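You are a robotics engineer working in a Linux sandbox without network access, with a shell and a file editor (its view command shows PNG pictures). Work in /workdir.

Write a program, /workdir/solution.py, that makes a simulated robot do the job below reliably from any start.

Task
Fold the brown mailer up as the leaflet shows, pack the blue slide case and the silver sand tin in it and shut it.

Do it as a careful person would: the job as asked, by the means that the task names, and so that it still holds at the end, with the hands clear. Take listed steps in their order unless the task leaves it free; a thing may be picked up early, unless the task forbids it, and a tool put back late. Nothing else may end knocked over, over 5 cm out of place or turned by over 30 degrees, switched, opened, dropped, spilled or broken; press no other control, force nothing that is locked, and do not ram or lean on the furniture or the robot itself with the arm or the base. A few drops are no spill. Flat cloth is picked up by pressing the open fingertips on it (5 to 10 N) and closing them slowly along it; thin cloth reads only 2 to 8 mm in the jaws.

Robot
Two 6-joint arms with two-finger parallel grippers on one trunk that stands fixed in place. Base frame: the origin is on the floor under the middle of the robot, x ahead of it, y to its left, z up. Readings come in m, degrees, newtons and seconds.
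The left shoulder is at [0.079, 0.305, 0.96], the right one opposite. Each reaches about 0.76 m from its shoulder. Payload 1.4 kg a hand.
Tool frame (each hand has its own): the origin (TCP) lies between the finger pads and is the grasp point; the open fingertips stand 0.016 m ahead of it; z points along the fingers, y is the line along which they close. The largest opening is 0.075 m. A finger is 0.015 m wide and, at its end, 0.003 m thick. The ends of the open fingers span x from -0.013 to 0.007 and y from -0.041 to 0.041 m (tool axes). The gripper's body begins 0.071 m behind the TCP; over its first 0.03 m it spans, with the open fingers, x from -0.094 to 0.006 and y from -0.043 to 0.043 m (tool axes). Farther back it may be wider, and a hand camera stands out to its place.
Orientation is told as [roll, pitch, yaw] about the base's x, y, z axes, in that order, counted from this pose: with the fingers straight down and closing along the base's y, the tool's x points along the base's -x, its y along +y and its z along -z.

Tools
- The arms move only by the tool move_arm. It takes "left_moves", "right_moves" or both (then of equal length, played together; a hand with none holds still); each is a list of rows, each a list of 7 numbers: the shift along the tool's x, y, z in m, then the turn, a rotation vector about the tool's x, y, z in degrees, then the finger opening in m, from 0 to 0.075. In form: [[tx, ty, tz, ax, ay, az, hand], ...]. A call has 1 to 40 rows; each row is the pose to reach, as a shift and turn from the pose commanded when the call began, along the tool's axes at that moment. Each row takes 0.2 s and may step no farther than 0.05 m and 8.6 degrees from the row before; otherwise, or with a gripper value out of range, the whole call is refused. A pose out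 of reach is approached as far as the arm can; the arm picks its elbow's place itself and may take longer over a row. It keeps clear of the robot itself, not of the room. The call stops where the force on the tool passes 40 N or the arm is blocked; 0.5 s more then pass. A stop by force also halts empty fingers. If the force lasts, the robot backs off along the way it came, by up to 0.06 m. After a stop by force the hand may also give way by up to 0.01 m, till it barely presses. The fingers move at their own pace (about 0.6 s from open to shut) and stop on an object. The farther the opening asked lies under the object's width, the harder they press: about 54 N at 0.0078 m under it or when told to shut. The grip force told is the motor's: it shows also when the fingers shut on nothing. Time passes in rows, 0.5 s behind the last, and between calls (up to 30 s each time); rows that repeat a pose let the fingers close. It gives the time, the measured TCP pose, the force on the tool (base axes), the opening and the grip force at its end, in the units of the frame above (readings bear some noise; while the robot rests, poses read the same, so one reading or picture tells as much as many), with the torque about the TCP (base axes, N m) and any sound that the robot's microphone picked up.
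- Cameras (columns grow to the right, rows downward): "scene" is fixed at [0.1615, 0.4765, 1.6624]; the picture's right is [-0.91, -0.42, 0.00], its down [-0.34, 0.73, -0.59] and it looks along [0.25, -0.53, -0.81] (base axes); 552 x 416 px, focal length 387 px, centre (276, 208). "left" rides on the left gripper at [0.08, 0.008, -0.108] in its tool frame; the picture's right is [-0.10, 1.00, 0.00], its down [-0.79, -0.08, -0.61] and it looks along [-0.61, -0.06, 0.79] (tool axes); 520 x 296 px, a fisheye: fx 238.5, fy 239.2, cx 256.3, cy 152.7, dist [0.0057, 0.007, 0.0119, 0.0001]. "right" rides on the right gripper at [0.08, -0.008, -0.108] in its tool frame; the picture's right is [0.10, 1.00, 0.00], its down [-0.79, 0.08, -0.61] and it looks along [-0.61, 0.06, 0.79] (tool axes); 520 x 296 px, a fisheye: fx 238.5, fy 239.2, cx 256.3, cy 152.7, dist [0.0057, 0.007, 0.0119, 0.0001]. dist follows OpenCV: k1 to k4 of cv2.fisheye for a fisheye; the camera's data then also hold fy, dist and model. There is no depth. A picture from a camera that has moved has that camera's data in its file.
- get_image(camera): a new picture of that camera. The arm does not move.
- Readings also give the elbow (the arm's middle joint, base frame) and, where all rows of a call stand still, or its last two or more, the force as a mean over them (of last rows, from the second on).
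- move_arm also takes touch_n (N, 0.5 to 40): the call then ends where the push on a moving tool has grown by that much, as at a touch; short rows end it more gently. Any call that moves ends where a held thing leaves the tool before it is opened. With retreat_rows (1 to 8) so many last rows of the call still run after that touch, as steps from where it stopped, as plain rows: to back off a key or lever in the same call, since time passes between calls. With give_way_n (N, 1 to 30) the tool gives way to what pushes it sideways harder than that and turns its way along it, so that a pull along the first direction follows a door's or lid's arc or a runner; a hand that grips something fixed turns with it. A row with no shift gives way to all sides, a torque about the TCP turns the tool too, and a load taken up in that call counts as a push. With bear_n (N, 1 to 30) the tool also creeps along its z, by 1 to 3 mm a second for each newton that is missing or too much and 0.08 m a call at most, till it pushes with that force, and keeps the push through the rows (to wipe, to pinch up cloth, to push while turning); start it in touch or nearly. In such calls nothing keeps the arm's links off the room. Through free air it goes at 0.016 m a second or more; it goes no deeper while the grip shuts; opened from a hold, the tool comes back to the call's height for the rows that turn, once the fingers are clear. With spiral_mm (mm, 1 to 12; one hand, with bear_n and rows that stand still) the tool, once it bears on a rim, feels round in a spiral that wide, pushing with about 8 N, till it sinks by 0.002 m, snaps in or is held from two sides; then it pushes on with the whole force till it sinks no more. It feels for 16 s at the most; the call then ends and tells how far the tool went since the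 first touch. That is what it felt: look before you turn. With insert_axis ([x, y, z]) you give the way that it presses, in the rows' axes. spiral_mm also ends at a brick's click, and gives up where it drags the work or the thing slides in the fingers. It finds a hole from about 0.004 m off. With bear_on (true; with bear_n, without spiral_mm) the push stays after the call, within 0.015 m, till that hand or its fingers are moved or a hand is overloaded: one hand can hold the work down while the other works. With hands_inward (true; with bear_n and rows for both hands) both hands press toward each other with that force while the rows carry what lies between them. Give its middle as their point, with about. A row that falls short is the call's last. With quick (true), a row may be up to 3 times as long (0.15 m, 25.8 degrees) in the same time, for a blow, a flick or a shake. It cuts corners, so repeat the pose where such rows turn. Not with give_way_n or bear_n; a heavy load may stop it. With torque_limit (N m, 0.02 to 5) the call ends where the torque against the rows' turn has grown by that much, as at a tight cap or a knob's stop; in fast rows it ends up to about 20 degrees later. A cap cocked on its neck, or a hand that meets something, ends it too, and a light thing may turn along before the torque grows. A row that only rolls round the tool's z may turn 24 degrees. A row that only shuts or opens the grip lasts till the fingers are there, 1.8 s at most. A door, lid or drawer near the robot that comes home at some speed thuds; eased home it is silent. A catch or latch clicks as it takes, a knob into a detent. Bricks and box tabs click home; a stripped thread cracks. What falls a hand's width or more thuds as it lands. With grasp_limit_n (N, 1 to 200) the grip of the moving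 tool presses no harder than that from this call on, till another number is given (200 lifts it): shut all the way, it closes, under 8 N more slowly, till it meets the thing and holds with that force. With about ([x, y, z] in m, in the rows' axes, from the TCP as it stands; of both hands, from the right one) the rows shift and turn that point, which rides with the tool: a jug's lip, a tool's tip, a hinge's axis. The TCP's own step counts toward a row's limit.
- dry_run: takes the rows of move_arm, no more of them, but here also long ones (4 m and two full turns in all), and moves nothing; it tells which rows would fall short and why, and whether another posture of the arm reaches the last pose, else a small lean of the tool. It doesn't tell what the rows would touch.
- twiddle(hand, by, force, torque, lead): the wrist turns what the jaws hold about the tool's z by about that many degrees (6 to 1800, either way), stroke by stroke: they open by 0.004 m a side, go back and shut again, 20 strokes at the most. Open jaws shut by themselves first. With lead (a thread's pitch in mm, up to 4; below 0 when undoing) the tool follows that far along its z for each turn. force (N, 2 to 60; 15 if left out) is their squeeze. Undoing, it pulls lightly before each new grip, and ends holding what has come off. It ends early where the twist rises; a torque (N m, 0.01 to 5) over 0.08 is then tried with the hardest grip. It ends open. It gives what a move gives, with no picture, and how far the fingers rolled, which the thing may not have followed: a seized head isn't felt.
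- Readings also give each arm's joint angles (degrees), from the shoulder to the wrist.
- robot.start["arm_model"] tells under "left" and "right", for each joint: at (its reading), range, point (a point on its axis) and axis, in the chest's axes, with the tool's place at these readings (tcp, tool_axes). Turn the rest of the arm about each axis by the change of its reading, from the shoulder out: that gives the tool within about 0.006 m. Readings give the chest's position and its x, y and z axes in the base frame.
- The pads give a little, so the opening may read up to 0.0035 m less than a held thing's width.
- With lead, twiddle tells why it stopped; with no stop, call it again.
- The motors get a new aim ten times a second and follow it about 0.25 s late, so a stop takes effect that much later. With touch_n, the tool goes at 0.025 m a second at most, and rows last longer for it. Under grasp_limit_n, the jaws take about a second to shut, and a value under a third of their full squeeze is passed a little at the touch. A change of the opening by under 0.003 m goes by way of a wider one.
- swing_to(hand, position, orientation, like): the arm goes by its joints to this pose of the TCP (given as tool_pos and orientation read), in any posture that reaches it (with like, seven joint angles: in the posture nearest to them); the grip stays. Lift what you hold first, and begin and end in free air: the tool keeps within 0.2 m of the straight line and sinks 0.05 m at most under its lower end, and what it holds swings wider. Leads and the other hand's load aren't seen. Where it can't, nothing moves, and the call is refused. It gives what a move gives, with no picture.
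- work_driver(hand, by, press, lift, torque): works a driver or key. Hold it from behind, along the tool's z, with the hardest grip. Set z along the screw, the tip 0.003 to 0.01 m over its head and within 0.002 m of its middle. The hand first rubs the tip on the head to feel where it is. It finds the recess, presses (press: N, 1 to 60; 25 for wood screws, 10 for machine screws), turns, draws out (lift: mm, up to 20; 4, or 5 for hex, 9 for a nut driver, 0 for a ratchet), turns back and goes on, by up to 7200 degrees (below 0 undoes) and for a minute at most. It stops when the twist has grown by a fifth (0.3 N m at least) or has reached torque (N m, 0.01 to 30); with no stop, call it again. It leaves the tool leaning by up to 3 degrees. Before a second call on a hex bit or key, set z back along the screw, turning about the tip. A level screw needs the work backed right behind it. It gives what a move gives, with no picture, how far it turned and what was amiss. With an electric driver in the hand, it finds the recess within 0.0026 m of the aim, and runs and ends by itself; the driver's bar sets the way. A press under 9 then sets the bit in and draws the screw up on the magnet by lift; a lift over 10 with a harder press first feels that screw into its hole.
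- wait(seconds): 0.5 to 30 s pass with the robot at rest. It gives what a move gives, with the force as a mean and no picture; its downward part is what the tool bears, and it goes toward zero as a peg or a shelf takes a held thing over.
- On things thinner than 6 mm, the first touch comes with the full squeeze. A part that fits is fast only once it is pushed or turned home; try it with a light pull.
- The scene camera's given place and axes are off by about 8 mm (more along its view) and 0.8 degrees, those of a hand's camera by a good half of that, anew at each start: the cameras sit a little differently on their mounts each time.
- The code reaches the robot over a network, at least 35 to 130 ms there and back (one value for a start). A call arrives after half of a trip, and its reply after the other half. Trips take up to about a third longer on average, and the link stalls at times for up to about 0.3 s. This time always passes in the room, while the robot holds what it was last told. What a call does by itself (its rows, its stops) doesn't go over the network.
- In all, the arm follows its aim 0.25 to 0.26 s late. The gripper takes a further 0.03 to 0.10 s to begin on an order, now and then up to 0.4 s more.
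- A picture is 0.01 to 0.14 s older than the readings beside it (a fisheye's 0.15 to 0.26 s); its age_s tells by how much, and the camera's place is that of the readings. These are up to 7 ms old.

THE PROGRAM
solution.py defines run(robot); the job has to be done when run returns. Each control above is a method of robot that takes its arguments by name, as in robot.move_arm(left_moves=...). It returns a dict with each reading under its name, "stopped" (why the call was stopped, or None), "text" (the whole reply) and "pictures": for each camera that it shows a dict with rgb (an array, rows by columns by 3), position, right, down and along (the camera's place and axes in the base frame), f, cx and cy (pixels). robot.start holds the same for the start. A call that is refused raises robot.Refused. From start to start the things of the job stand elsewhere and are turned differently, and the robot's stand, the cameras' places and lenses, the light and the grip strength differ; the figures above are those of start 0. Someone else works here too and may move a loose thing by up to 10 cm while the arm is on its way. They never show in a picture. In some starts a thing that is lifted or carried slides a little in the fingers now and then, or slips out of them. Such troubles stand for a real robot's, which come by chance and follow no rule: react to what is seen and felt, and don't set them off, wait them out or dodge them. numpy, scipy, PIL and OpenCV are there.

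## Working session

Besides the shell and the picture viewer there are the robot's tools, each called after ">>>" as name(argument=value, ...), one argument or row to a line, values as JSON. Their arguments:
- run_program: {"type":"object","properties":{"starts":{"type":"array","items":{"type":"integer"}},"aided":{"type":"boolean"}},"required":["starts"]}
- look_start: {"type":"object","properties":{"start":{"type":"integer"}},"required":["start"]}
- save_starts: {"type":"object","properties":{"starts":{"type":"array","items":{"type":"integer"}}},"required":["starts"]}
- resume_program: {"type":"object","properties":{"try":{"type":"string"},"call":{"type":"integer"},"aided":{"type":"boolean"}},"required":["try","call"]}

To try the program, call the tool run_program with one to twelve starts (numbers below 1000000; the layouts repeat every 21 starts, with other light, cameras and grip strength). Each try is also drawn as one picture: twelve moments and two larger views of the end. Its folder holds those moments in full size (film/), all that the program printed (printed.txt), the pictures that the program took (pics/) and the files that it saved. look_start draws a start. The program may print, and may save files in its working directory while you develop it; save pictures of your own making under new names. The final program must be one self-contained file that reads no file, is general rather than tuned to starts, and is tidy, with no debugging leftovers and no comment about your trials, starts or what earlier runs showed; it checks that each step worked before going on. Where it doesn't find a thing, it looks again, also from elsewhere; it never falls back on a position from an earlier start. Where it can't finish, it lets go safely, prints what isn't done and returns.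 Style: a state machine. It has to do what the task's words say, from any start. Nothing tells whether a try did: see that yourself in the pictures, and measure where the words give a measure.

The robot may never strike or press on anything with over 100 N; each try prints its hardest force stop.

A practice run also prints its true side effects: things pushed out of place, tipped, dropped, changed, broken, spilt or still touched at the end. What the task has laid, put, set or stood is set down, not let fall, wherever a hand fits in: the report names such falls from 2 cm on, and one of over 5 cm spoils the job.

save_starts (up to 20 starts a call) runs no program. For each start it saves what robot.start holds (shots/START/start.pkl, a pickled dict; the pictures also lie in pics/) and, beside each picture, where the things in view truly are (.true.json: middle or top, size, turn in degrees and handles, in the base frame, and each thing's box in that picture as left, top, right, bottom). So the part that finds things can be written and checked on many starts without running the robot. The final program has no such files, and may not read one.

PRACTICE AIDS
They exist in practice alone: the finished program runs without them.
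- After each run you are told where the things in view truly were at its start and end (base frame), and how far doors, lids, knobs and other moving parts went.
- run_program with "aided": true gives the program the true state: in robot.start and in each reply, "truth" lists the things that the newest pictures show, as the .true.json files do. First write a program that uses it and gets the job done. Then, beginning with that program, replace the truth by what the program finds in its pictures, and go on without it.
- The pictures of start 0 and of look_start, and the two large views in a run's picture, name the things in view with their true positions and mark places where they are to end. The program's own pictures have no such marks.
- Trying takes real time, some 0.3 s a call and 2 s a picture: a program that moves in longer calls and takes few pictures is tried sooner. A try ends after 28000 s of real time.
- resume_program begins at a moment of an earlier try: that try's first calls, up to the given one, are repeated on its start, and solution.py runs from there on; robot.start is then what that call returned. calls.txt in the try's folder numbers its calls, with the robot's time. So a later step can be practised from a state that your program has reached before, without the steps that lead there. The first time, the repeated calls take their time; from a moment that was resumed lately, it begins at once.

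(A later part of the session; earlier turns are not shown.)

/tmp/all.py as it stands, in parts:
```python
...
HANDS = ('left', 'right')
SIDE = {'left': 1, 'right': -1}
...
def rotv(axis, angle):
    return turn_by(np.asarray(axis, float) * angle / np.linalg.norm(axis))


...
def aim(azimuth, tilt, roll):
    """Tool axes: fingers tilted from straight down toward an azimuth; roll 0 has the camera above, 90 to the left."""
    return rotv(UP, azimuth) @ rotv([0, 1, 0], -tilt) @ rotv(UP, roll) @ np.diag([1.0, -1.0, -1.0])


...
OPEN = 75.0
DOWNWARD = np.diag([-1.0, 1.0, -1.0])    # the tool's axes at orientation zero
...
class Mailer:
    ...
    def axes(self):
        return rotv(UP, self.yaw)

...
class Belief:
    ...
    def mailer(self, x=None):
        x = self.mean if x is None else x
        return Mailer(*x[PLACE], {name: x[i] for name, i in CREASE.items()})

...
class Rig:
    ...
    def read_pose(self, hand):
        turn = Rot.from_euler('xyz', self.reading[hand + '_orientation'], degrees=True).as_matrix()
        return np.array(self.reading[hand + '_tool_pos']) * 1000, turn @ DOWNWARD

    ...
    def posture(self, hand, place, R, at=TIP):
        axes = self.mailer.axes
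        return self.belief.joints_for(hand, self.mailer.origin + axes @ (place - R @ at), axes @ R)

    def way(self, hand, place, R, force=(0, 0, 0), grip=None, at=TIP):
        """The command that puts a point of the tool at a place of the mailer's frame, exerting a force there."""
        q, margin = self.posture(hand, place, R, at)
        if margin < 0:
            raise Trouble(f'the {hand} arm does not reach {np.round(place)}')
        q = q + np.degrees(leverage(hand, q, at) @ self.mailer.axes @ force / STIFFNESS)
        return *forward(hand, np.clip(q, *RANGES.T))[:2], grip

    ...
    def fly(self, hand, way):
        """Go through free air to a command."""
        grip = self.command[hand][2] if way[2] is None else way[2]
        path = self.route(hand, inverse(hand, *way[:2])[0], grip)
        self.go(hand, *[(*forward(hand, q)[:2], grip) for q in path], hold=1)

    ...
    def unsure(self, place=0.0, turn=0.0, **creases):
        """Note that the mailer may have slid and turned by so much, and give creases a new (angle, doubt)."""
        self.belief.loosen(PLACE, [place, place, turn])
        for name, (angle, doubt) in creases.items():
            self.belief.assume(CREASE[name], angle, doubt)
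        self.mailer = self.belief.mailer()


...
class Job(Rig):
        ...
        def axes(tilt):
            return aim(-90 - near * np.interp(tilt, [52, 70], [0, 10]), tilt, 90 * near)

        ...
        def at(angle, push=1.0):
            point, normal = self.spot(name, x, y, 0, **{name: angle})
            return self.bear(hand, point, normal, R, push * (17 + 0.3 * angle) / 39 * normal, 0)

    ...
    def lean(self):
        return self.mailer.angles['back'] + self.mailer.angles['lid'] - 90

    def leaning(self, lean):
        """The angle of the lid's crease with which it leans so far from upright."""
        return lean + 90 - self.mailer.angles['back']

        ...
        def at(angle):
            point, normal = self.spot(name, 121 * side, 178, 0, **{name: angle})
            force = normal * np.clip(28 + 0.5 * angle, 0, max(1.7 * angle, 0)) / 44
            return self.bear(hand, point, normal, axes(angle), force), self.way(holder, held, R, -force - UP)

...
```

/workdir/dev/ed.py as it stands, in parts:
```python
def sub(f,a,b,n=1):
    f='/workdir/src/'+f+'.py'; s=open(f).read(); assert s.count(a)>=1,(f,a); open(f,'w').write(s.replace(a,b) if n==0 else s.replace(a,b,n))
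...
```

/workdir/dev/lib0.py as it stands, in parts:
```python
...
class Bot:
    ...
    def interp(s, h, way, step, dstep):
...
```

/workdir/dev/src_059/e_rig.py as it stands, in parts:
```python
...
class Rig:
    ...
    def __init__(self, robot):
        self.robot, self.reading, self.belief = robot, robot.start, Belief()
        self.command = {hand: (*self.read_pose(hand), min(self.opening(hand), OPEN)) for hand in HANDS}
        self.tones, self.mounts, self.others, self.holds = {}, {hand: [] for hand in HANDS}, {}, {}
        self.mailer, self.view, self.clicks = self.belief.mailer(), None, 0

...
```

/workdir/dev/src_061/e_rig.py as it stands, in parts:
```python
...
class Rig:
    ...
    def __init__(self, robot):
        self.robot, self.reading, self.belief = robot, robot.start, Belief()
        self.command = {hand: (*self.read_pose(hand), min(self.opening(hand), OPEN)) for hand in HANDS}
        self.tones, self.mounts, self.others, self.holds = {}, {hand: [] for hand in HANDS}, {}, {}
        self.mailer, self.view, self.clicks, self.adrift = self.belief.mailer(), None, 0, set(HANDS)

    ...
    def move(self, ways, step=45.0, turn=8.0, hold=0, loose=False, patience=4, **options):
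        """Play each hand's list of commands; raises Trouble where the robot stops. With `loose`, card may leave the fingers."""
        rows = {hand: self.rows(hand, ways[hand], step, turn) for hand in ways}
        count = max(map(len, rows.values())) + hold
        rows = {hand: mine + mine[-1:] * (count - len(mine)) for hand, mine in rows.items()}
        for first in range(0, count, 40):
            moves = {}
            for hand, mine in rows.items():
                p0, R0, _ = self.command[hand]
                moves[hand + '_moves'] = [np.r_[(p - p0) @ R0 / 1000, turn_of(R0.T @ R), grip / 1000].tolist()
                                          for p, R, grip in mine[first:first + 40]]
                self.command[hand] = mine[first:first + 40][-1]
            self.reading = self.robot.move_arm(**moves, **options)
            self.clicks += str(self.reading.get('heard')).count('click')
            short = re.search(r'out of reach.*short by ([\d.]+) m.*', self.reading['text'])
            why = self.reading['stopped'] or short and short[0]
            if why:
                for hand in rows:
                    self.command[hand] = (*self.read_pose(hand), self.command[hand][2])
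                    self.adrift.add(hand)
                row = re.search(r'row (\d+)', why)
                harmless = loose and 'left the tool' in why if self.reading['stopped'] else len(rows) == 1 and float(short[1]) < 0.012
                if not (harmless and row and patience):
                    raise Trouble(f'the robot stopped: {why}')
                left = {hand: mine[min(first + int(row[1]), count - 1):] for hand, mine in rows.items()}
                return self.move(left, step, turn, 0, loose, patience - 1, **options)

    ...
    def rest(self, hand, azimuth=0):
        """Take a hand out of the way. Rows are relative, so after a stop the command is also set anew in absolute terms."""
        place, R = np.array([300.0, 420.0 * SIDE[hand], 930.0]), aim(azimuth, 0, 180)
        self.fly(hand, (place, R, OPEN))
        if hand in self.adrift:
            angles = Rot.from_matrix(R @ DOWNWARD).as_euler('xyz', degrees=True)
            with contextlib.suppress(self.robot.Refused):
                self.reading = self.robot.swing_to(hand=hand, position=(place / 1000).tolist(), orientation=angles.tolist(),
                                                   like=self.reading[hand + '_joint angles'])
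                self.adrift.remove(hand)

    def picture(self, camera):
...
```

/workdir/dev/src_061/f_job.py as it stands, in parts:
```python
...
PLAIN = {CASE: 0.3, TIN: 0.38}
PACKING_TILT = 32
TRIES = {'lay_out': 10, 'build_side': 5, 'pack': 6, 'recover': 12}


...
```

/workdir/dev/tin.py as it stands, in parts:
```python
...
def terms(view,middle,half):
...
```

```bash
cd /workdir; cat src/i_lid.py src/j_plan.py; cat dev/harness.py
```

```text
    # ------------------------------------------------------------ lid
    def lean(self):
        return self.mailer.angles['back'] + self.mailer.angles['lid'] - 90

    def leaning(self, lean):
        """The angle of the lid's crease with which it leans so far from upright."""
        return lean + 90 - self.mailer.angles['back']

    def lid_guesses(self):
        return [{'lid': self.leaning(lean), 'tuck': tuck} for lean, tuck in ((0, 48), (16, 45), (18, 62), (32, 55), (47, 45), (47, 62), (76, 88), (90, 88))]

    def fold_wing(self, side):
        """One hand pinches the lid while the other sweeps a wing nearly flat onto it, so that it springs back to square."""
        holder, hand, name = HANDS[side < 0], HANDS[side > 0], 'wing' + '-+'[side > 0]
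        upto, self.guesses = 158 + 4 * self.tries['fold_wing', side], [{name: angle} for angle in (0, 30, 60, 90)]

        def grasp():
            return self.spot('lid', -48 * side, 200)[0], rotv([1, 0, 0], self.lean()) @ aim(90 - 90 * side, 45, 180)

        def axes(angle):
            return aim(90 + side * np.interp(angle, [0, 160], [78, 35]), 55, 180)

        def at(angle):
            point, normal = self.spot(name, 121 * side, 178, 0, **{name: angle})
            force = normal * np.clip(28 + 0.5 * angle, 0, max(1.7 * angle, 0)) / 44
            return self.bear(hand, point, normal, axes(angle), force), self.way(holder, held, R, -force - UP)

        def sweep(angles, **options):
            ways = [at(angle) for angle in angles]
            self.move({hand: [way[0] for way in ways], holder: [way[1] for way in ways]}, step=15, **options)

        held, R = grasp()
        self.fly(holder, self.way(holder, held + [-85 * side, 3, 32], R, grip=OPEN))
        self.see(holder)
        self.fly(hand, self.way(hand, self.spot(name, 140 * side, 182, -28)[0], axes(0), grip=0))
        self.see(hand)
        held, R = grasp()
        self.go(holder, self.way(holder, held + [-22 * side, 3, 28], R), self.way(holder, held, R), step=20)
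        self.go(holder, *[self.way(holder, held, R, grip=w) for w in (45, 25, 12, 0)], hold=3, loose=True)
        self.say('pinched', holder)
        self.go(hand, self.way(hand, self.spot(name, 121 * side, 178, -16)[0], axes(0)), step=15)
        for part in (range(0, 61, 10), range(70, 121, 10), range(130, upto, 8)):
            sweep(part)
            self.say('sweep', hand, holder)
        sweep([upto], hold=8)
        self.say('swept', hand, holder)
        sweep([145, 130, 115, 100, 85])
        self.go(hand, self.way(hand, self.spot(name, 130 * side, 178, -30, **{name: 85})[0], axes(85)), hold=1)
        self.let_go(holder, (-22 * side, 3, 28), 50)
        self.go(holder, self.way(holder, held + [-85 * side, 3, 32], R))
        self.unsure(3, 2, lid=(0, 3), tuck=(12, 5), **{name: (95, 8)})
        self.see(hand)
        self.see(holder)
        self.guesses = []

    def hold_wall(self, side, force=13.0):
        """Press a side wall down, near its front end; returns what makes the command that also withstands a push."""
        hand, place, at = HANDS[side > 0], np.array([87 * side, -22, 66]), np.array([-4.0, 0, 16])
        R = max((aim(90 + 90 * side + turn, 42, 0) for turn in (0, -10, 10, -20, 20)), key=lambda R: min(self.posture(hand, place, R)[1], 12))
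        self.fly(hand, self.way(hand, place + [25 * side, 0, 29], R, grip=0, at=at))
        self.see(hand)
        self.settle(hand, place + 5 * UP, R, at=at, step=15)
        self.go(hand, self.way(hand, place, R, at=at), self.way(hand, place, R, -force * UP, at=at), step=5)
        self.say('holding', hand, at=at)
        return lambda push: self.way(hand, place, R, -force * UP - push * [0.6, 0.6, 0], at=at)

    def bend_tuck(self, side=1):
        hand, self.guesses = HANDS[side > 0], [{'tuck': 15}, {'tuck': 45}]

        def at(tuck, lid=0.0, back=0.0, grip=None):
            lid += self.mailer.angles['lid']
            R = rotv([1, 0, 0], self.mailer.angles['back'] - 90 + lid + tuck) @ aim(90 + 90 * side, 45, 180)
            push = np.clip(2.6 * (tuck - 15), 0, 43 + 0.78 * tuck) / 105
            return self.way(hand, self.spot('tuck', 42 * side, 246, tuck=tuck, lid=lid)[0] - back * R[:, 2], R, (0, push, 0), grip)

        self.hold_wall(-side)
        self.fly(hand, at(self.mailer.angles['tuck'], back=70, grip=OPEN))
        self.see(hand)
        start = self.mailer.angles['tuck']
        self.go(hand, at(start), step=20)
        self.go(hand, *[at(start, grip=w) for w in (45, 25, 12, 0)], hold=3, loose=True)
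        self.say('pinched', hand)
        self.go(hand, *[at(a, -a / 9) for a in range(25, 91, 8)], turn=5, hold=5)
        self.say('bent', hand)
        self.go(hand, *[at(a, -a / 18) for a in range(80, 44, -9)], turn=5)
        R = self.pose(hand)[1]
        self.let_go(hand, -65 * R[:, 2], 20)
        self.unsure(1.5, 1, lid=(0, 3), tuck=(45, 8))
        self.see(hand)
        self.lift(OTHER[hand], 25)
        for hand in HANDS:
            self.rest(hand)

    def reopen(self, side=1):
        """Swing a half-shut lid back by its tuck's edge, so far that it comes to stand about upright."""
        hand, hinge, self.guesses = HANDS[side > 0], self.spot('lid', 20 * side, 117)[0], self.lid_guesses()

        def edge():
            _, y, z = self.spot('tuck', 0, 279.5)[0] - hinge
            return np.degrees(np.arctan2(-y, z)), np.hypot(y, z)

        def at(angle, radius, push=0.0):
            turn = rotv([1, 0, 0], angle)
            return self.way(hand, hinge + radius * turn[:, 2], aim(90 + 45 * side, np.clip(angle + 10, 25, 58), -90 * side), push * turn[:, 1], 0)

        self.hold_wall(-side)
        self.fly(hand, at(min(edge()[0] + 16, 80), 175))
        self.see(hand)
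        angle, radius = edge()
        first, radius = min(angle + 16, 80), min(radius - 24, 125)
        self.go(hand, at(first, 175), at(first, radius), step=15)
        self.go(hand, *[at(a, radius, 1.0 * (a < angle - 10)) for a in np.arange(first, -28, -6)], step=15, hold=10)
        self.say('reopened', hand)
        self.go(hand, *[at(a, radius) for a in range(-20, 50, 6)], at(50, 175), step=15)
        self.lift(OTHER[hand], 25)
        self.inspect()

    def close(self, side=1):
        """The open fingers straddle the crease between lid and tuck, bend the tuck in behind the front wall and bring the lid down."""
        hand, holder, rest = HANDS[side > 0], HANDS[side < 0], dict(self.mailer.angles)
        x, corner, shift = -40 * side, np.array([7.0, 0, 16]), np.zeros(3)
        self.guesses = self.lid_guesses()
        brace = self.hold_wall(-side, 17)

        def axes(roll):
            return rotv([1, 0, 0], roll) @ aim(90 + 90 * side, 40, 180)

        def straddle(lean, tuck, gap=0.0):
            """Place, axes, force and opening with one fingertip on the tuck and the other on the lid, or behind it."""
            lid = self.leaning(lean)
            (on_lid, inward), (on_tuck, normal) = (self.spot(name, x, y, -gap, lid=lid, tuck=tuck) for name, y in (('lid', 190), ('tuck', 254)))
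            roll = max(lean + tuck / 2 - 90, np.interp(lean, [5, 32], [5, -25]))
            back = rotv([1, 0, 0], roll) @ [0, 1, 0]
            opening = np.clip((on_lid - on_tuck) @ inward / min(back @ inward, -0.05), 25, OPEN)
            moments = [np.clip(2.6 * (angle - rest[name]), 0, 44 + 0.8 * angle) for name, angle in (('lid', lid), ('tuck', tuck))]
            push = moments[1] / 32
            force = push * normal + inward * (moments[0] - push * (32 + 104.7 * np.cos(np.radians(tuck)))) / 95
            return on_tuck + back * opening / 2, axes(roll), 0.5 * force * (gap == 0), opening

        def on_lid(lean, roll, opening, force):
            point, inward = self.spot('lid', x, 188, 0, lid=self.leaning(lean))
            return point - rotv([1, 0, 0], roll) @ [0, opening / 2, 0], axes(roll), force * inward, opening

        def play(steps, **options):
            self.move({hand: [self.way(hand, place + shift, *step, at=corner) for place, *step in steps],
                       holder: [brace(step[2]) for step in steps]}, loose=True, **options)

        self.fly(hand, self.way(hand, *straddle(self.lean(), rest['tuck'], 28), at=corner))
        self.see(hand)
        start, rest = np.array([self.lean(), self.mailer.angles['tuck']]), dict(self.mailer.angles)
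        self.go(hand, self.way(hand, *straddle(*start, 5), at=corner), step=10)
        stops = np.maximum(start, [start, (20, start[1] + 8), (32, 64), (40, 84), (46, 102), (49, 112), (54, 114), (61, 114), (68, 112)])
        for a, b in zip(stops, stops[1:]):
            play([straddle(*stop) for stop in np.linspace(a, b, int(np.abs(b - a).max() / 3.5) + 2)[1:]], hold=1)
            shift = np.clip(shift + 0.7 * (straddle(*b)[0] - self.pose(hand, corner)[0]), -12, 12) * [0, 1, 1]
            self.say('close %s miss %s shift %s' % (b, self.pose(hand, corner)[0] - straddle(*b)[0], shift), hand, at=corner)
        play([on_lid(*stop) for stop in ((74, 20, 38, 1.5), (80, 6, 42, 2), (86, -6, 50, 2), (90, -12, 56, 2.5))], step=5, turn=4, hold=8)
        self.say('pressed', hand, holder, at=corner)
        self.lift(hand, 70)
        self.lift(holder, 70)
        self.check_lid()

    def press_lid(self):
        """Push a lid home whose tuck is in."""
        hand, R, level = 'right', aim(180, 20, 180), self.leaning(90)
        self.fly(hand, self.way(hand, self.spot('lid', 0, 195, -30)[0], R, grip=0))
        self.go(hand, *[self.way(hand, self.spot('lid', 0, 195, 0, lid=lid)[0], R, -force * UP) for lid, force in ((self.mailer.angles['lid'], 0), (level, 2), (level, 5))],
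                step=5, hold=8)
        self.lift(hand, 70)
        self.check_lid()

    def check_lid(self):
        self.guesses = self.lid_guesses()
        self.unsure(1.5, 1, lid=(self.leaning(90), 6), tuck=(88, 4))
        self.inspect()
        self.shut = self.lean() > 84 and self.mailer.angles['tuck'] > 75
        self.say('end lean %.0f %s' % (self.lean(), {k: round(self.mailer.angles[k]) for k in ('back', 'lid', 'tuck')}))

    # ------------------------------------------------------------ the state machine
    def next_state(self):
        """The first step that is not done, by what has been seen and heard."""
        angles = self.mailer.angles
        if len(self.items) < len(SIZE):
            return 'survey',
        if not self.locked and (angles['front'] < 70 or angles['back'] < 62):
            if angles['front'] < 25 and not (self.laid_out() and all(map(self.at_hand, SIZE))):
                return 'lay_out',
            return ('scoop_tuck',) if angles['tuck'] < 7 else ('raise_walls',)
        if abs(wrap(self.mailer.yaw + 90)) > 30:
            return 'turn_box',
        for side in (1, -1):
            if side not in self.locked:
                return 'build_side', side
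        for name in (TIN, CASE):
            if name not in self.packed:
                return 'pack', name
        if self.shut:
            return 'done',
        if self.lean() > 22:
            return ('press_lid',) if self.lean() > 66 and angles['tuck'] > 75 else ('reopen',)
        for side in (1, -1):
            if angles['wing' + '-+'[side > 0]] < 87 and not self.tries['close', ]:
                return 'fold_wing', side
        return ('bend_tuck',) if angles['tuck'] < 32 else ('close',)

    def withdraw(self):
        """Let go of whatever is held and take both hands away."""
        hands = sorted(HANDS, key=lambda hand: self.reading[hand + '_grasp_force'] > 3 and self.opening(hand) > 1)
        for action, hand in itertools.product((self.back_off, self.rest), hands):
            with contextlib.suppress(Trouble, self.robot.Refused):
                action(hand)

    def back_off(self, hand):
        """Take the fingers off the card: steep ones straight up, slanting ones back along their length."""
        p, R = self.read_pose(hand)
        opening = min(self.opening(hand) + 14, OPEN) if self.opening(hand) > 1 else 0
        if self.clearance(hand, self.joints(hand), opening, self.obstacles(hand)) > 30:
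            return
        self.go(hand, (p, R, opening), hold=3, loose=True, grasp_limit_n=200)
        for away in (UP, 0.15 * UP - R[:, 2])[::1 if R[2, 2] < -0.74 else -1]:
            with contextlib.suppress(Trouble):
                return self.go(hand, (p + 10 * away, R, None), (p + 70 * away, R, None), step=15, loose=True)

    def inspect(self):
        """Find the mailer afresh with both hands' cameras, and tell which of the guesses at its creases holds."""
        views = []
        for hand in HANDS:
            self.rest(hand)
        for hand in HANDS:
            with contextlib.suppress(Trouble):
                self.fly(hand, (*forward(hand, self.viewpoints(hand, 1)[0])[:2], OPEN))
            views.append(self.picture(hand))
            self.rest(hand)
        if self.recognise(views, self.guesses or [{}]) < 0.5:
            found, _ = search_mailer(self.belief.corrected(views[0])[0], self.mailer, np.arange(-60, 61, 4))
            self.belief.assume(PLACE, [found.x, found.y, found.yaw], [8, 8, 4])
            if self.recognise(views, self.guesses or [{}]) < 0.5:
                raise Trouble('the mailer is not in sight')
        self.guesses = []

    def recover(self):
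        self.withdraw()
        if self.table is not None:
            self.unsure(8, 4)
            self.inspect()

    def work(self):
        state = self.next_state()
        while state != ('done',) and self.tries[state] < TRIES.get(state[0], 3):
            self.tries[state] += 1
            try:
                getattr(self, state[0])(*state[1:])
                state = self.next_state()
                self.save('%d' % self.robot.n + '_'.join(map(str, state)).replace(' ', ''))
            except (Trouble, self.robot.Refused) as trouble:
                self.say('TROUBLE %s' % trouble)
                print(f'{state[0]}: {trouble}')
                state = 'recover',
        self.withdraw()
        print('The mailer is folded up, packed and shut.' if self.shut else f'Not done: {", ".join(self.undone())}.')

    def undone(self):
        folding = [] if len(self.locked) == 2 else ['the mailer is not folded up']
        return folding + [f'the {name} is not packed' for name in SIZE if name not in self.packed] + ['the lid is not shut']

# ======================= dev harness
import time, pickle, base64, zlib, traceback
np.set_printoptions(precision=1, suppress=True, linewidth=170)
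TN = {'front wall': 'front', 'back wall': 'back', 'lid': 'lid', 'tuck flap': 'tuck'}
for _k, _s in (('left', '-'), ('right', '+')):
    TN.update({_k + ' lid wing': 'wing' + _s, _k + ' front ear': 'front_ear' + _s, _k + ' back ear': 'back_ear' + _s, _k + ' outer wall': 'outer' + _s, _k + ' wall top': 'top' + _s, _k + ' inner wall': 'inner' + _s})
import builtins
LOG = open('log.txt', 'w')
def print(*a, **k): builtins.print(*a, **k, file=LOG, flush=True)
T0 = time.time(); LIMIT = 1050
class Spy:
    def __init__(s, robot, n=0):
        s._r, s.n, s.start, s.Refused, s.ang, s.fresh, s.box, s.T = robot, n, robot.start, robot.Refused, {}, {}, None, {}
        s.note(robot.start)
    def note(s, r):
        T = {t['name']: t for t in r.get('truth', [])}
        if not T: return
        s.T.update(T)
        s.fresh = {v: T['brown mailer ' + k]['now'] for k, v in TN.items() if 'brown mailer ' + k in T}; s.ang.update(s.fresh)
        if 'brown mailer' in T: m = T['brown mailer']; s.box = np.array([m['centre'][0] * 1000, m['centre'][1] * 1000, m['yaw'], m['tilt'], m['centre'][2] * 1000 - 741])
    def __getattr__(s, name):
        def call(**kw):
            r = getattr(s._r, name)(**kw); s.n += 1; s.note(r)
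            if r.get('time', 0) > LIMIT: raise TimeoutError('dev limit')
            snd = [l[:130] for l in r.get('text', '').split('\n') if l and 'stops so far' not in l and not re.match(r"(time|(left|right)_(tool_pos|orientation|force|moment|grip_width|grasp_force|joint angles|elbow|mean force)|\w+ joints allow a turn about the tool's z of|chest \w+):", l)] if name != 'get_image' else []
            if snd: print('   SOUND', s.n, snd)
            return r
        return call
def short(n): return n.replace('front_ear', 'fe').replace('back_ear', 'be').replace('outer', 'o').replace('inner', 'i').replace('wing', 'w')
class Dev(Job):
    gauge = np.zeros(3); quiet = False
    def boxerr(s):
        b = s.robot.box
        if b is None: return ''
        d = s.belief.mean[:3] - b[:3] - s.gauge; d[2] = wrap(d[2]); d[:2] = d[:2] @ s.mailer.axes[:2, :2]
        return 'box err %.0f %.0f %.1f' % tuple(d) + (' TILT %d z%.0f' % (b[3], b[4]) if b[3] else '')
    def news(s, k, v):
        new = abs(s.told.get(k, 0) - v) > 1.5
        if new: s.told[k] = v
        return new
    told = {}
    def say(s, tag, *hs, at=TIP):
        if s.quiet: return
        print('%d %s' % (s.robot.n, tag), *['%s%s F%s w%.1f' % (h[0].upper(), s.pose(h, at)[0], s.force(h, at), s.opening(h)) for h in hs], '|', s.boxerr(), ' '.join('%s=%.0f' % (short(k), v) for k, v in s.robot.fresh.items() if s.news(k, v)))
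    def picture(s, camera):
        v = Job.picture(s, camera); s.shots.append(dict(n=s.robot.n, cam=camera, prior=copy.deepcopy(s.belief.__dict__), ang=dict(s.robot.ang), fresh=dict(s.robot.fresh), box=s.robot.box, view={k: getattr(v, k) for k in ('p', 'pivot', 'hand', 'joints', 'tone')})); return v
    def look(s, camera, *a, **k):
        q = Job.look(s, camera, *a, **k); s.shots[-1]['post'] = copy.deepcopy(s.belief.__dict__)
        if not s.quiet: print('%d look %s %.2f' % (s.robot.n, camera, q), s.boxerr(), ' '.join('%s=%.0f(%+.0f~%.0f)' % (short(k), v, s.mailer.angles[k] - v, s.belief.cov[CREASE[k], CREASE[k]] ** 0.5) for k, v in s.robot.fresh.items() if s.news(k, v) or (abs(s.mailer.angles[k] - v) > 4 and k[:3] not in ('top', 'inn'))))
        return q
    def save(s, name):
        d = {k: v for k, v in s.__dict__.items() if k not in ('robot', 'shots', 'belief', 'mailer', 'reading', 'view')}
        d['reading'] = {k: v for k, v in s.reading.items() if k not in ('pictures', 'truth')}
        pickle.dump((d, s.belief.__dict__, s.robot.n, s.robot.ang), open('ck_%s.pkl' % name, 'wb')); print('CHECKPOINT', name, 'call', s.robot.n, 't=%.0f cpu=%.0f wall=%.0f' % (s.reading['time'], time.process_time(), time.time() - T0))
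def dev_run(robot, steps):
    spy = Spy(robot); j = Dev(spy); j.shots = []
    if CHECKPOINT:
        d, b, spy.n, ang = pickle.loads(zlib.decompress(base64.b64decode(CHECKPOINT))); j.__dict__.update(d); j.belief.__dict__.update(b); j.mailer = j.belief.mailer(); spy.ang = ang | spy.ang; j.told.update(spy.ang)
    try:
        for st in steps:
            name = st if isinstance(st, str) else st.__name__
            j.quiet = name.startswith('-'); name = name.lstrip('-')
            if isinstance(st, str):
                f, *args = name.split(':'); getattr(j, f)(*[eval(a) for a in args]); name = name.replace(':', '').replace("'", '')
            else: st(j)
            if name == 'survey' and spy.box is not None:
                j.gauge = j.belief.mean[:3] - spy.box[:3]; j.gauge[2] = wrap(j.gauge[2]); print('gauge', j.gauge, 'box', j.belief.mean[:3])
            j.save(name)
        builtins.print('END', spy.n, j.shut, {k: v for k, v in j.tries.items() if v > 1})
    except Exception as e:
        print('call', spy.n, traceback.format_exc()[-900:]); builtins.print('FAIL', name, spy.n, repr(e)[:200])
    pickle.dump(j.shots, open('shots.pkl', 'wb'))
```

```bash
cd /workdir; cat src/a_head.py src/b_model.py src/c_wis.py; cat dev/dryall.py
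```

```text
"""Fold the brown mailer, pack the slide case and the sand tin in it and shut it.

Lengths are in mm, angles in degrees and forces in N; only the calls to the robot use metres.
"""
import collections
import contextlib
import copy
import functools
import itertools
import re

import cv2
import numpy as np
from scipy import ndimage
from scipy.spatial.distance import cdist
from scipy.spatial.transform import Rotation as Rot

TABLE = 740.0
UP = np.array([0.0, 0.0, 1.0])
HANDS = ('left', 'right')
SIDE = {'left': 1, 'right': -1}
OTHER = {'left': 'right', 'right': 'left'}


class Trouble(Exception):
    """A step that can't be carried out as things stand."""


# ---------------------------------------------------------------- geometry
def turn_by(vector):
    return Rot.from_rotvec(np.radians(vector)).as_matrix()


def turn_of(R):
    return np.degrees(Rot.from_matrix(R).as_rotvec())


def rotv(axis, angle):
    return turn_by(np.asarray(axis, float) * angle / np.linalg.norm(axis))


def unit(azimuth):
    return np.array([np.cos(np.radians(azimuth)), np.sin(np.radians(azimuth)), 0.0])


def wrap(angle, period=360):
    return (angle + period / 2) % period - period / 2


def aim(azimuth, tilt, roll):
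    """Tool axes: fingers tilted from straight down toward an azimuth; roll 0 has the camera above, 90 to the left."""
    return rotv(UP, azimuth) @ rotv([0, 1, 0], -tilt) @ rotv(UP, roll) @ np.diag([1.0, -1.0, -1.0])


# ---------------------------------------------------------------- the arms
RANGES = np.array([[-148, 173], [-88, 118], [2, 175], [-88, 88], [2, 178], [-118, 118]], float)
STIFFNESS = np.array([180.0, 220.0, 180.0, 11.0, 10.5, 11.0]) * 1000    # N mm per radian
MIRROR = {'right': np.eye(3), 'left': np.diag([1.0, -1.0, 1.0])}
SHOULDER = np.array([60.0, -300.0, 960.0])
WRIST = np.array([-44.0, 0.0, -166.3])
UPPER_ARM, FOREARM, WRIST_LINK, ELBOW_KINK = 264.0, 252.2, 74.0, 13.75
TIP = np.array([1.0, 0.0, 16.0])
OPEN = 75.0
DOWNWARD = np.diag([-1.0, 1.0, -1.0])    # the tool's axes at orientation zero


def inverse(hand, p, R):
    """Joint angles for a pose of the TCP, and how far they stay from their limits (below 0: out of reach)."""
    M = MIRROR[hand]
    p, R = M @ p, M @ R @ M
    w = p + R @ WRIST - SHOULDER
    swing = np.degrees(np.arctan2(w[1], w[0]))
    ahead, z = unit(swing), R[:, 2]
    pitch = np.arctan2(z @ ahead, z[2]) % (2 * np.pi)
    r, h = w @ ahead - 20 - WRIST_LINK * np.sin(pitch), w[2] - WRIST_LINK * np.cos(pitch)
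    bend = np.arccos(np.clip((r * r + h * h - UPPER_ARM ** 2 - FOREARM ** 2) / (2 * UPPER_ARM * FOREARM), -1, 1))
    lift = np.arctan2(r, h) - np.arctan2(FOREARM * np.sin(bend), UPPER_ARM + FOREARM * np.cos(bend))
    elbow = bend + np.radians(ELBOW_KINK)
    x0 = np.cos(pitch) * ahead - np.sin(pitch) * UP
    q = np.r_[swing, np.degrees([lift, elbow, pitch - lift - elbow, np.arccos(np.clip(z @ unit(swing + 90), -1, 1)),
                                 np.arctan2(np.cross(x0, R[:, 0]) @ z, x0 @ R[:, 0])])]
    return q, min((q - RANGES[:, 0]).min(), (RANGES[:, 1] - q).min(), UPPER_ARM + FOREARM - np.hypot(r, h))


def skeleton(q):
    """The right arm's shoulder, elbow, cuff and wrist, and the axis of the wrist's side joint."""
    def direction(angle):
        return np.sin(np.radians(angle)) * unit(q[0]) + np.cos(np.radians(angle)) * UP

    shoulder = SHOULDER + 20 * unit(q[0])
    elbow = shoulder + UPPER_ARM * direction(q[1])
    cuff = elbow + FOREARM * direction(q[1] + q[2] - ELBOW_KINK)
    return shoulder, elbow, cuff, cuff + WRIST_LINK * direction(q[1:4].sum()), direction(q[1:4].sum() + 90)


def forward(hand, q):
    """The TCP's place, the tool's axes, and the Jacobian (mm and radians per radian)."""
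    shoulder, elbow, cuff, wrist, x0 = skeleton(q)
    across = unit(q[0] + 90)
    z = rotv(x0, q[4] - 90) @ (wrist - cuff) / WRIST_LINK
    x = rotv(z, q[5]) @ x0
    R = np.column_stack([x, np.cross(z, x), z])
    p = wrist - R @ WRIST
    axes = np.array([UP, across, across, across, x0, z])
    sweep = np.cross(axes, p - np.array([SHOULDER, shoulder, elbow, cuff, wrist, wrist]))
    M = MIRROR[hand]
    return M @ p, M @ R @ M, np.vstack([M @ sweep.T, np.linalg.det(M) * M @ axes.T])


def leverage(hand, q, at):
    """Joint torques (N mm) for each newton that the tool's point `at` exerts."""
    _, R, J = forward(hand, q)
    return J[:3].T + np.cross(J[3:].T, R @ at)


# ---------------------------------------------------------------- the mailer
# Box frame, mm: origin under the middle of the base, x along its long side, y toward the lid, z up.
CARD = 3.0


def flip(points, sx=1, sy=1):
    return [(sx * x, sy * y) for x, y in points]


def symmetric(half):
    return half + flip(half, -1)[::-1]


def make_panels():
    """name -> (parent, point on the crease, direction away from the crease, outline), all as laid flat."""
    notch = [(10.5 * np.sin(a), -117.3 + 10.5 * np.cos(a)) for a in np.radians([22, 56, 90])]
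    corner = [(51.5 + 22 * np.cos(a), 257.5 + 22 * np.sin(a)) for a in np.radians([0, 30, 60, 90])]
    ear = [(85, 57.5), (131, 57.5), (135.5, 62), (135.5, 99.5), (110, 114), (85, 115)]
    wing = [(77, 119.5), (84, 120), (95, 124), (105, 130.5), (120, 148), (131.5, 163), (131.5, 195), (79, 215), (77, 215)]
    inner = [(158, 52), (219.5, 48.5), (219.5, 38), (222.5, 37), (222.5, 20), (219.5, 19)]
    panels = {
        'base': (None, (0, 0), (0, 0), symmetric([(88.3, -54.1), (88.3, 54.1)])),
        'front': ('base', (0, -54.1), (0, -1), symmetric(notch + [(85, -117.3), (85, -54.1)])),
        'back': ('base', (0, 54.1), (0, 1), symmetric([(85, 54.1), (85, 117)])),
        'lid': ('back', (0, 117), (0, 1), symmetric([(77, 117), (77, 215), (78.5, 215.5), (78.5, 221.7)])),
        'tuck': ('lid', (0, 221.7), (0, 1), symmetric([(73.5, 221.7)] + corner)),
    }
    for s, k in ((1, '+'), (-1, '-')):
        panels['wing' + k] = ('lid', (77 * s, 0), (s, 0), flip(wing, s))
        panels['front_ear' + k] = ('front', (85 * s, 0), (s, 0), flip(ear, s, -1))
        panels['back_ear' + k] = ('back', (85 * s, 0), (s, 0), flip(ear, s))
        panels['outer' + k] = ('base', (88.3 * s, 0), (s, 0), flip([(88.3, -55.5), (151.4, -55.5), (151.4, 55.5), (88.3, 55.5)], s))
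        panels['top' + k] = ('outer' + k, (151.4 * s, 0), (s, 0), flip([(151.4, -52), (158, -52), (158, 52), (151.4, 52)], s))
        panels['inner' + k] = ('top' + k, (158 * s, 0), (s, 0), flip(inner + flip(inner, 1, -1)[::-1], s))
    return {n: (parent, np.array([*at, CARD / 2]), np.array([*out, 0.0]), np.array(outline, float))
            for n, (parent, at, out, outline) in panels.items()}


PANELS = make_panels()
CREASES = [n for n in PANELS if n != 'base']


def fold(angles):
    """name -> (R, t) that takes a panel's flat coordinates to the box frame."""
    poses = {'base': (np.eye(3), np.zeros(3))}
    for name in CREASES:
        parent, at, out, _ = PANELS[name]
        R = rotv([out[1], -out[0], 0], angles.get(name, 0.0))
        Rp, tp = poses[parent]
        poses[name] = (Rp @ R, Rp @ (at - R @ at) + tp)
    return poses


def on_panel(angles, name, x, y, z=CARD / 2):
    R, t = fold(angles)[name]
    return R @ [x, y, z] + t


# ---------------------------------------------------------------- the things to pack and the table
CASE, TIN = 'blue slide case', 'silver sand tin'
SIZE = {CASE: np.array([81.0, 37.0, 19.0]), TIN: np.array([54.0, 54.0, 18.0])}
CELL = 2.0


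def slope(image):
    """An image's gradient as complex numbers."""
    image = cv2.GaussianBlur(image.astype(np.float32), (0, 0), 0.8)
    return cv2.Sobel(image, -1, 0, 1) / 8 + 1j * cv2.Sobel(image, -1, 1, 0) / 8


def unsigned(field):
    return field * field / (np.abs(field) + 1e-9)


def drawn(inside, yaw):
    """The gradient of a shape that is given by a test on its own coordinates."""
    x, y = np.mgrid[-50:50.1:CELL / 4, -50:50.1:CELL / 4]
    c, s = unit(yaw)[:2]
    return slope(cv2.blur(inside(c * x + s * y, c * y - s * x).astype(np.float32), (4, 4))[::4, ::4])


def block(length, width, off=0.0):
    return lambda x, y: (np.abs(x) < length / 2) & (np.abs(y - off) < width / 2)


def agreement(field, pattern):
    field, pattern = (np.dstack([a.real, a.imag]).astype(np.float32) for a in (field, pattern / np.abs(pattern).sum()))
    return cv2.matchTemplate(field, pattern, cv2.TM_CCORR)


def find_item(view, name, middle, half, floor=TABLE):
    """The best match of an item's top within `half` (x, y) of a place: its score (to 1), and its x, y and yaw."""
    x, y = (np.arange(-h - 50, h + 50.1, CELL) + m for m, h in zip(middle, half))
    P = np.stack([*np.meshgrid(x, y, indexing='ij'), np.full((len(x), len(y)), floor + SIZE[name][2])], -1)
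    uv = view.project(P)
    brown, light = view.sample(view.brown, uv), view.sample(view.light, uv)
    blue = np.clip((-brown - 0.06) / 0.16, 0, 1)
    seen = ((view.sample(view.dark, uv, 1.0) < 0.1) & ((P - view.p) @ view.R[:, 2] > 20)) | (blue > 0.5)
    seen = cv2.erode(seen.astype(np.uint8), np.ones((3, 3), np.uint8))

    def field(image, faint):
        gradient = slope(image)
        return seen * gradient / (np.abs(gradient) + faint)

    if name == CASE:
        edges = field(blue, 0.05)
        scores = {yaw: agreement(edges, drawn(block(81, 37), yaw) - drawn(block(66, 29), yaw)) for yaw in range(0, 180, 3)}
    else:
        seen &= cv2.dilate(blue, np.ones((13, 13), np.uint8)) < 0.5
        edges, stripe = field(light, 0.02), field(brown, 0.015)
        rim = agreement(unsigned(edges), unsigned(drawn(lambda x, y: np.hypot(x, y) < 26.5, 0)))
        scores = {}
        for yaw in range(0, 360, 12):
            label, band = agreement(edges, drawn(block(37, 28, -2), yaw)), drawn(block(37, 4, 14), yaw)
            scores[yaw] = 0.38 * rim + 0.22 * agreement(stripe, band) + 0.15 * label + 0.25 * np.maximum(label, agreement(-edges, band))
    yaw = max(scores, key=lambda yaw: scores[yaw].max())
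    i, j = np.unravel_index(scores[yaw].argmax(), scores[yaw].shape)
    return float(scores[yaw][i, j]), np.array([x[i] + 50, y[j] + 50, yaw])


def chart(views):
    """For each cell of the map: in which share of the views it looks like bare table, and like white paper."""
    bare, white, seen = np.zeros((3, *MAP.shape[:2]))
    for view in views:
        uv, sight = view.project(MAP), MAP - view.p
        visible = view.inside(uv) & (sight @ view.R[:, 2] > 50) & (sight[..., 2] < -0.3 * np.linalg.norm(sight, axis=2))
        visible &= view.sample(view.dark, uv) < 0.1
        brown, light = view.sample(view.brown, uv), view.sample(view.light, uv)
        grey = visible & (np.abs(brown) < 0.025)
        if grey.sum() > 500:
            light = light - np.median(light[grey])
            bare += grey & (np.abs(light) < 0.3)
            white += visible & (light > 0.15) & (brown > 0.015) & (brown < 0.09)
            seen += visible
    return bare / (seen + 0.3), white / (seen + 0.3)


def largest(mask):
    labels, count = ndimage.label(mask)
    return labels == 1 + np.bincount(labels.ravel(), minlength=count + 2)[1:].argmax()


def table_and_leaflet(views):
    """The table's lower and upper corner (x, y), and points on the face of the leaflet, which leans back."""
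    bare, white = chart(views)
    table = ndimage.binary_opening(bare > 0.45, iterations=3)
    paper = MAP[largest(ndimage.binary_opening(ndimage.binary_closing(white > 0.4, iterations=3), iterations=2))]
    rows = np.flatnonzero(largest(table.sum(1) > 0.3 * table.sum(1).max()))
    columns = np.flatnonzero(table[rows].sum(0) > 0.3 * len(rows))
    if min(len(rows), len(columns)) < 50:
        raise Trouble('the table is not in sight')
    bounds = np.array([MAP[rows[0], columns[0], :2], MAP[rows[-1], columns[-1], :2]])
    if len(paper) < 500:
        return bounds, np.array([[bounds[1, 0], 0, TABLE]])
    foot = np.array([paper[paper[:, 1] == y][0] for y in np.unique(paper[:, 1])[::3]])
    foot = foot[foot[:, 0] < foot[:, 0].min() + 90]
    return bounds, np.vstack([foot + [0.2 * z, 0, z] for z in range(0, 300, 25)])


exec(open('/workdir/dev/o.py').read())
L=pickle.load(open('/workdir/dev/layouts.pkl','rb'))
class D2(Dry):
    width=2.; log=None
    def spy(s,*a,**k): return True
    def overlook(s,h):
        Dry.overlook(s,h); s.view=View(s.robot.start['pictures']['scene'])
    def opening(s,h): return max(s.command[h][2],s.width) if hasattr(s,'command') else OPEN
    def take(s,name,tilts):
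        s.width=SIZE[name][1]; r=Dry.take(s,name,tilts)
        if r is None: s.width=2.
        s.log.append('%s%s'%(name[0],'-' if r is None else '(%s,%d,%d)'%(r[0][0],*r[1:]))); return r
    def bring(s,*a): Dry.bring(s,*a); s.width=2.
    def seat(s,side): s.width=8.; Dry.seat(s,side); s.width=2.
    def recognise(s,*a): return 1.
    def force(s,*a,**k): return np.array([0,0,-7.])
    def find_inside(s,n,first='right'): s.overlook(first); s.rest(first); s.packed[n]=24; s.others.pop(n,None); return True
    def say(s,t,*a,**k):
        if t.startswith('spots'): s.log.append(re.sub("'left': |'right': |spots| ",'',t))
    def move(s,ways,*a,**k):
        Dry.move(s,ways,*a,**k); d=cdist(*[s.limbs(h,inverse(h,*s.command[h][:2])[0]) for h in HANDS]).min()-2*LIMB
        if d<s.arms[0]: s.arms=(round(d),)
    arms=(999,)
    adrift=property(lambda s:set(),lambda s,v:None)
    def half(s): s.unsure(lid=(s.leaning(48),2),tuck=(55,2))
    def draw_near(s,n): s.log.append('draw'); Dry.draw_near(s,n)
STEPS='lay_out lay_out lay_out scoop_tuck raise_walls turn_box build_side:1 build_side:-1 pack:TIN pack:CASE fold_wing:1 fold_wing:-1 bend_tuck close press_lid half reopen'
def one(k,seed,steps=STEPS):
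    l=L[k]; j=D2(*l['brown mailer'],seed); j.table=l['table']; j.others['leaflet']=l['leaflet']; j.foot=l['leaflet'][:,0].min(); j.log=[]
    for n in SIZE: j.lay(n,l[n])
    out=[]; j.laid_out()
    for st in steps.split():
        f,*a=st.split(':'); j.worst=(99,); j.arms=(999,); j.tries[(f,*map(eval,a))]+=1
        try:
            if f=='unhold': j.lift('left'); j.rest('right'); j.rest('left')
            else: getattr(j,f)(*map(eval,a))
            if j.worst[0]<1: out.append('%s %s'%(st,j.worst))
            if j.arms[0]<45: out.append('%s arms %s'%(st,j.arms[0]))
        except Trouble as e: out.append('%s FAIL %s'%(st,e)); break
    print(k,seed,j.path[-1] if j.path is not None else '',*j.log,'|',*out,flush=True); return j
if __name__=='__main__':
    for k in eval(sys.argv[1]):
        for seed in eval(sys.argv[2]): one(k,seed*100+k if seed else 0,*sys.argv[3:])
```

```bash
cd /workdir; cat dev/ed.py; cat > /tmp/e1.py <<'EOF'
exec(open('/workdir/dev/ed.py').read())
# --- 3 sync
sub('e_rig', "self.mailer, self.view, self.clicks, self.adrift = self.belief.mailer(), None, 0, set(HANDS)", "self.mailer, self.view, self.clicks = self.belief.mailer(), None, 0")
sub('e_rig', """                for hand in rows:
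                    self.command[hand] = (*self.read_pose(hand), self.command[hand][2])
                    self.adrift.add(hand)
""", """                for hand in HANDS if self.reading['stopped'] and 'left the tool' not in why else rows:
                    self.command[hand] = (*self.read_pose(hand), self.command[hand][2])
""")
sub('e_rig', '''        """Take a hand out of the way. Rows are relative, so after a stop the command is also set anew in absolute terms."""
        place, R = np.array([300.0, 420.0 * SIDE[hand], 930.0]), aim(azimuth, 0, 180)
        self.fly(hand, (place, R, OPEN))
        if hand in self.adrift:
            angles = Rot.from_matrix(R @ DOWNWARD).as_euler('xyz', degrees=True)
            with contextlib.suppress(self.robot.Refused):
                self.reading = self.robot.swing_to(hand=hand, position=(place / 1000).tolist(), orientation=angles.tolist(),
                                                   like=self.reading[hand + '_joint angles'])
                self.adrift.remove(hand)
''', '''        """Take a hand out of the way. Rows are relative, so the command is also set anew there in absolute terms."""
        place, R = np.array([300.0, 420.0 * SIDE[hand], 930.0]), aim(azimuth, 0, 180)
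        if np.linalg.norm(self.command[hand][0] - place) > 0.1 or not np.allclose(self.command[hand][1], R, atol=0.01):
            self.fly(hand, (place, R, OPEN))
            angles = Rot.from_matrix(R @ DOWNWARD).as_euler('xyz', degrees=True)
            with contextlib.suppress(self.robot.Refused):
                self.reading = self.robot.swing_to(hand=hand, position=(place / 1000).tolist(), orientation=angles.tolist(),
                                                   like=self.reading[hand + '_joint angles'])
''')
# --- 1 close
sub('i_lid', "((0, 48), (16, 45), (18, 62), (32, 55), (47, 45), (47, 62), (76, 88), (90, 88))]", "LID_STATES]")
sub('i_lid', """            roll = max(lean + tuck / 2 - 90, np.interp(lean, [5, 32], [5, -25]))
            back = rotv([1, 0, 0], roll) @ [0, 1, 0]
            opening = np.clip((on_lid - on_tuck) @ inward / min(back @ inward, -0.05), 25, OPEN)
""", """            for roll in max(lean + tuck / 2 - 90, np.interp(lean, [5, 32], [5, -25])) + np.arange(0, 26, 5):
                back = rotv([1, 0, 0], roll) @ [0, 1, 0]
                opening = np.clip((on_lid - on_tuck) @ inward / min(back @ inward, -0.05), 25, OPEN)
                if self.posture(hand, on_tuck + back * opening / 2, axes(roll), corner)[1] > 4:
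                    break
""")
sub('i_lid', """        stops = np.maximum(start, [start, (20, start[1] + 8), (32, 64), (40, 84), (46, 102), (49, 112), (54, 114), (61, 114), (68, 112)])
        for a, b in zip(stops, stops[1:]):
""", """        stops = np.maximum(start, [start, (28, 78), (36, 92), (42, 104), (47, 112), (54, 114), (61, 114), (68, 112)])
        for a, b in zip(stops, stops[1:]):
""")
sub('i_lid', "self.unsure(1.5, 1, lid=(self.leaning(90), 6), tuck=(88, 4))", "self.unsure(1.5, 1, back=(88, 2), lid=(92, 6), tuck=(88, 4))")
sub('f_job', "PACKING_TILT = 32\n", "PACKING_TILT = 32\nLID_STATES = ((0, 15), (0, 48), (16, 45), (18, 62), (32, 55), (47, 22), (47, 45), (47, 62), (76, 88), (90, 88))    # lean, tuck\n")
# --- 2 reopen
sub('i_lid', """        first, radius = min(angle + 16, 80), min(radius - 24, 125)
""", """        first, last, radius = min(angle + 16, 80), angle - self.lean() - 16, min(radius - 24, 125)
""")
sub('i_lid', "for a in np.arange(first, -28, -6)], step=15, hold=10)", "for a in np.linspace(first, last, 14)], step=15, hold=10)")
sub('i_lid', "for a in range(-20, 50, 6)], at(50, 175), step=15)", "for a in np.linspace(last, 50, 9)], at(50, 175), step=15)")
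EOF
python3 /tmp/e1.py; grep -n "reopened" -B12 -A6 runs/061*/log.txt | head -80
```

```text
def sub(f,a,b,n=1):
    f='/workdir/src/'+f+'.py'; s=open(f).read(); assert s.count(a)>=1,(f,a); open(f,'w').write(s.replace(a,b) if n==0 else s.replace(a,b,n))
def cut(f,a,b,new):
    f='/workdir/src/'+f+'.py'; s=open(f).read(); i=s.index(a); j=s.index(b,i) if b else len(s); open(f,'w').write(s[:i]+new+s[j:])
runs/061_start2/log.txt-187-327 close [ 49. 112.] miss [ 0.4 12.7  2.6] shift [-0.  -2.5 -1.4] R[-39.6   1.7 110.2] F[ 0.3  0.3 -0.9] w38.6 | box err 1 5 -1.0 lid=71 tuck=44
runs/061_start2/log.txt-188-328 close [ 54. 114.] miss [-0.4  5.9  2.7] shift [ 0.  -6.7 -3.3] R[-40.4  -8.1 103.7] F[ 0.5 -0.6 -0.3] w38.6 | box err 1 5 -1.0 back=86 lid=75
runs/061_start2/log.txt-189-329 close [ 61. 114.] miss [-0.2  0.8  2. ] shift [ 0.  -7.3 -4.7] R[-40.2 -17.1  93.6] F[-0.3  0.3 -1.6] w38.6 | box err 1 5 -1.0 lid=84
runs/061_start2/log.txt-190-330 close [ 68. 112.] miss [-2.2  1.3  4.1] shift [ 0.  -8.2 -7.6] R[-42.2 -19.9  85.8] F[-1.   1.1 -2.5] w38.6 | box err 1 5 -1.0 lid=89 tuck=41
runs/061_start2/log.txt-191-331 pressed R[-41.2 -45.3  70.2] F[-3.  -0.2 -8.9] w55.5 L[-80.5 -22.5  69. ] F[ -1.3  -0.3 -15. ] w0.0 | box err 1 5 -1.0 lid=94 tuck=-0
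runs/061_start2/log.txt-192-341 end lean 78 {'back': 83, 'lid': 85, 'tuck': 80} | box err 9 9 -1.1 lid=54 tuck=24
runs/061_start2/log.txt-193-CHECKPOINT 341press_lid call 341 t=709 cpu=30 wall=1282
runs/061_start2/log.txt-194-352 end lean 49 {'back': 84, 'lid': 56, 'tuck': 43} | box err 6 9 -0.5 lid=58 tuck=16
runs/061_start2/log.txt-195-CHECKPOINT 352reopen call 352 t=759 cpu=42 wall=1348
runs/061_start2/log.txt-196-354 look left 0.61 box err 7 8 -0.6 tuck=16(+28~6)
runs/061_start2/log.txt-197-356 holding L[-86.8 -22.4  65.2] F[ -1.   -0.1 -12.4] w0.0 | box err 7 8 -0.6 
runs/061_start2/log.txt-198-358 look right 0.64 box err 7 9 -0.7 tuck=16(+26~3)
runs/061_start2/log.txt:199:360 reopened R[ 21.5 107.9 181.6] F[-0.4  1.4 -2.3] w0.0 | box err 6 9 -0.7 lid=-23 tuck=13
runs/061_start2/log.txt-200-CHECKPOINT 369close call 369 t=826 cpu=48 wall=1446
runs/061_start2/log.txt-201-371 look left 0.77 box err 6 9 -0.7 lid=-6(+3~1) tuck=15(+33~8)
runs/061_start2/log.txt-202-374 holding L[-88.3 -22.4  62.2] F[ -1.5  -0.1 -15.6] w0.1 | box err 6 9 -0.7 
runs/061_start2/log.txt-203-374 TROUBLE the right arm does not reach [-40.  98. 213.] | box err 6 9 -0.7 
runs/061_start2/log.txt-204-close: the right arm does not reach [-40.  98. 213.]
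runs/061_start2/log.txt-205-CHECKPOINT 386close call 386 t=875 cpu=54 wall=1503
```

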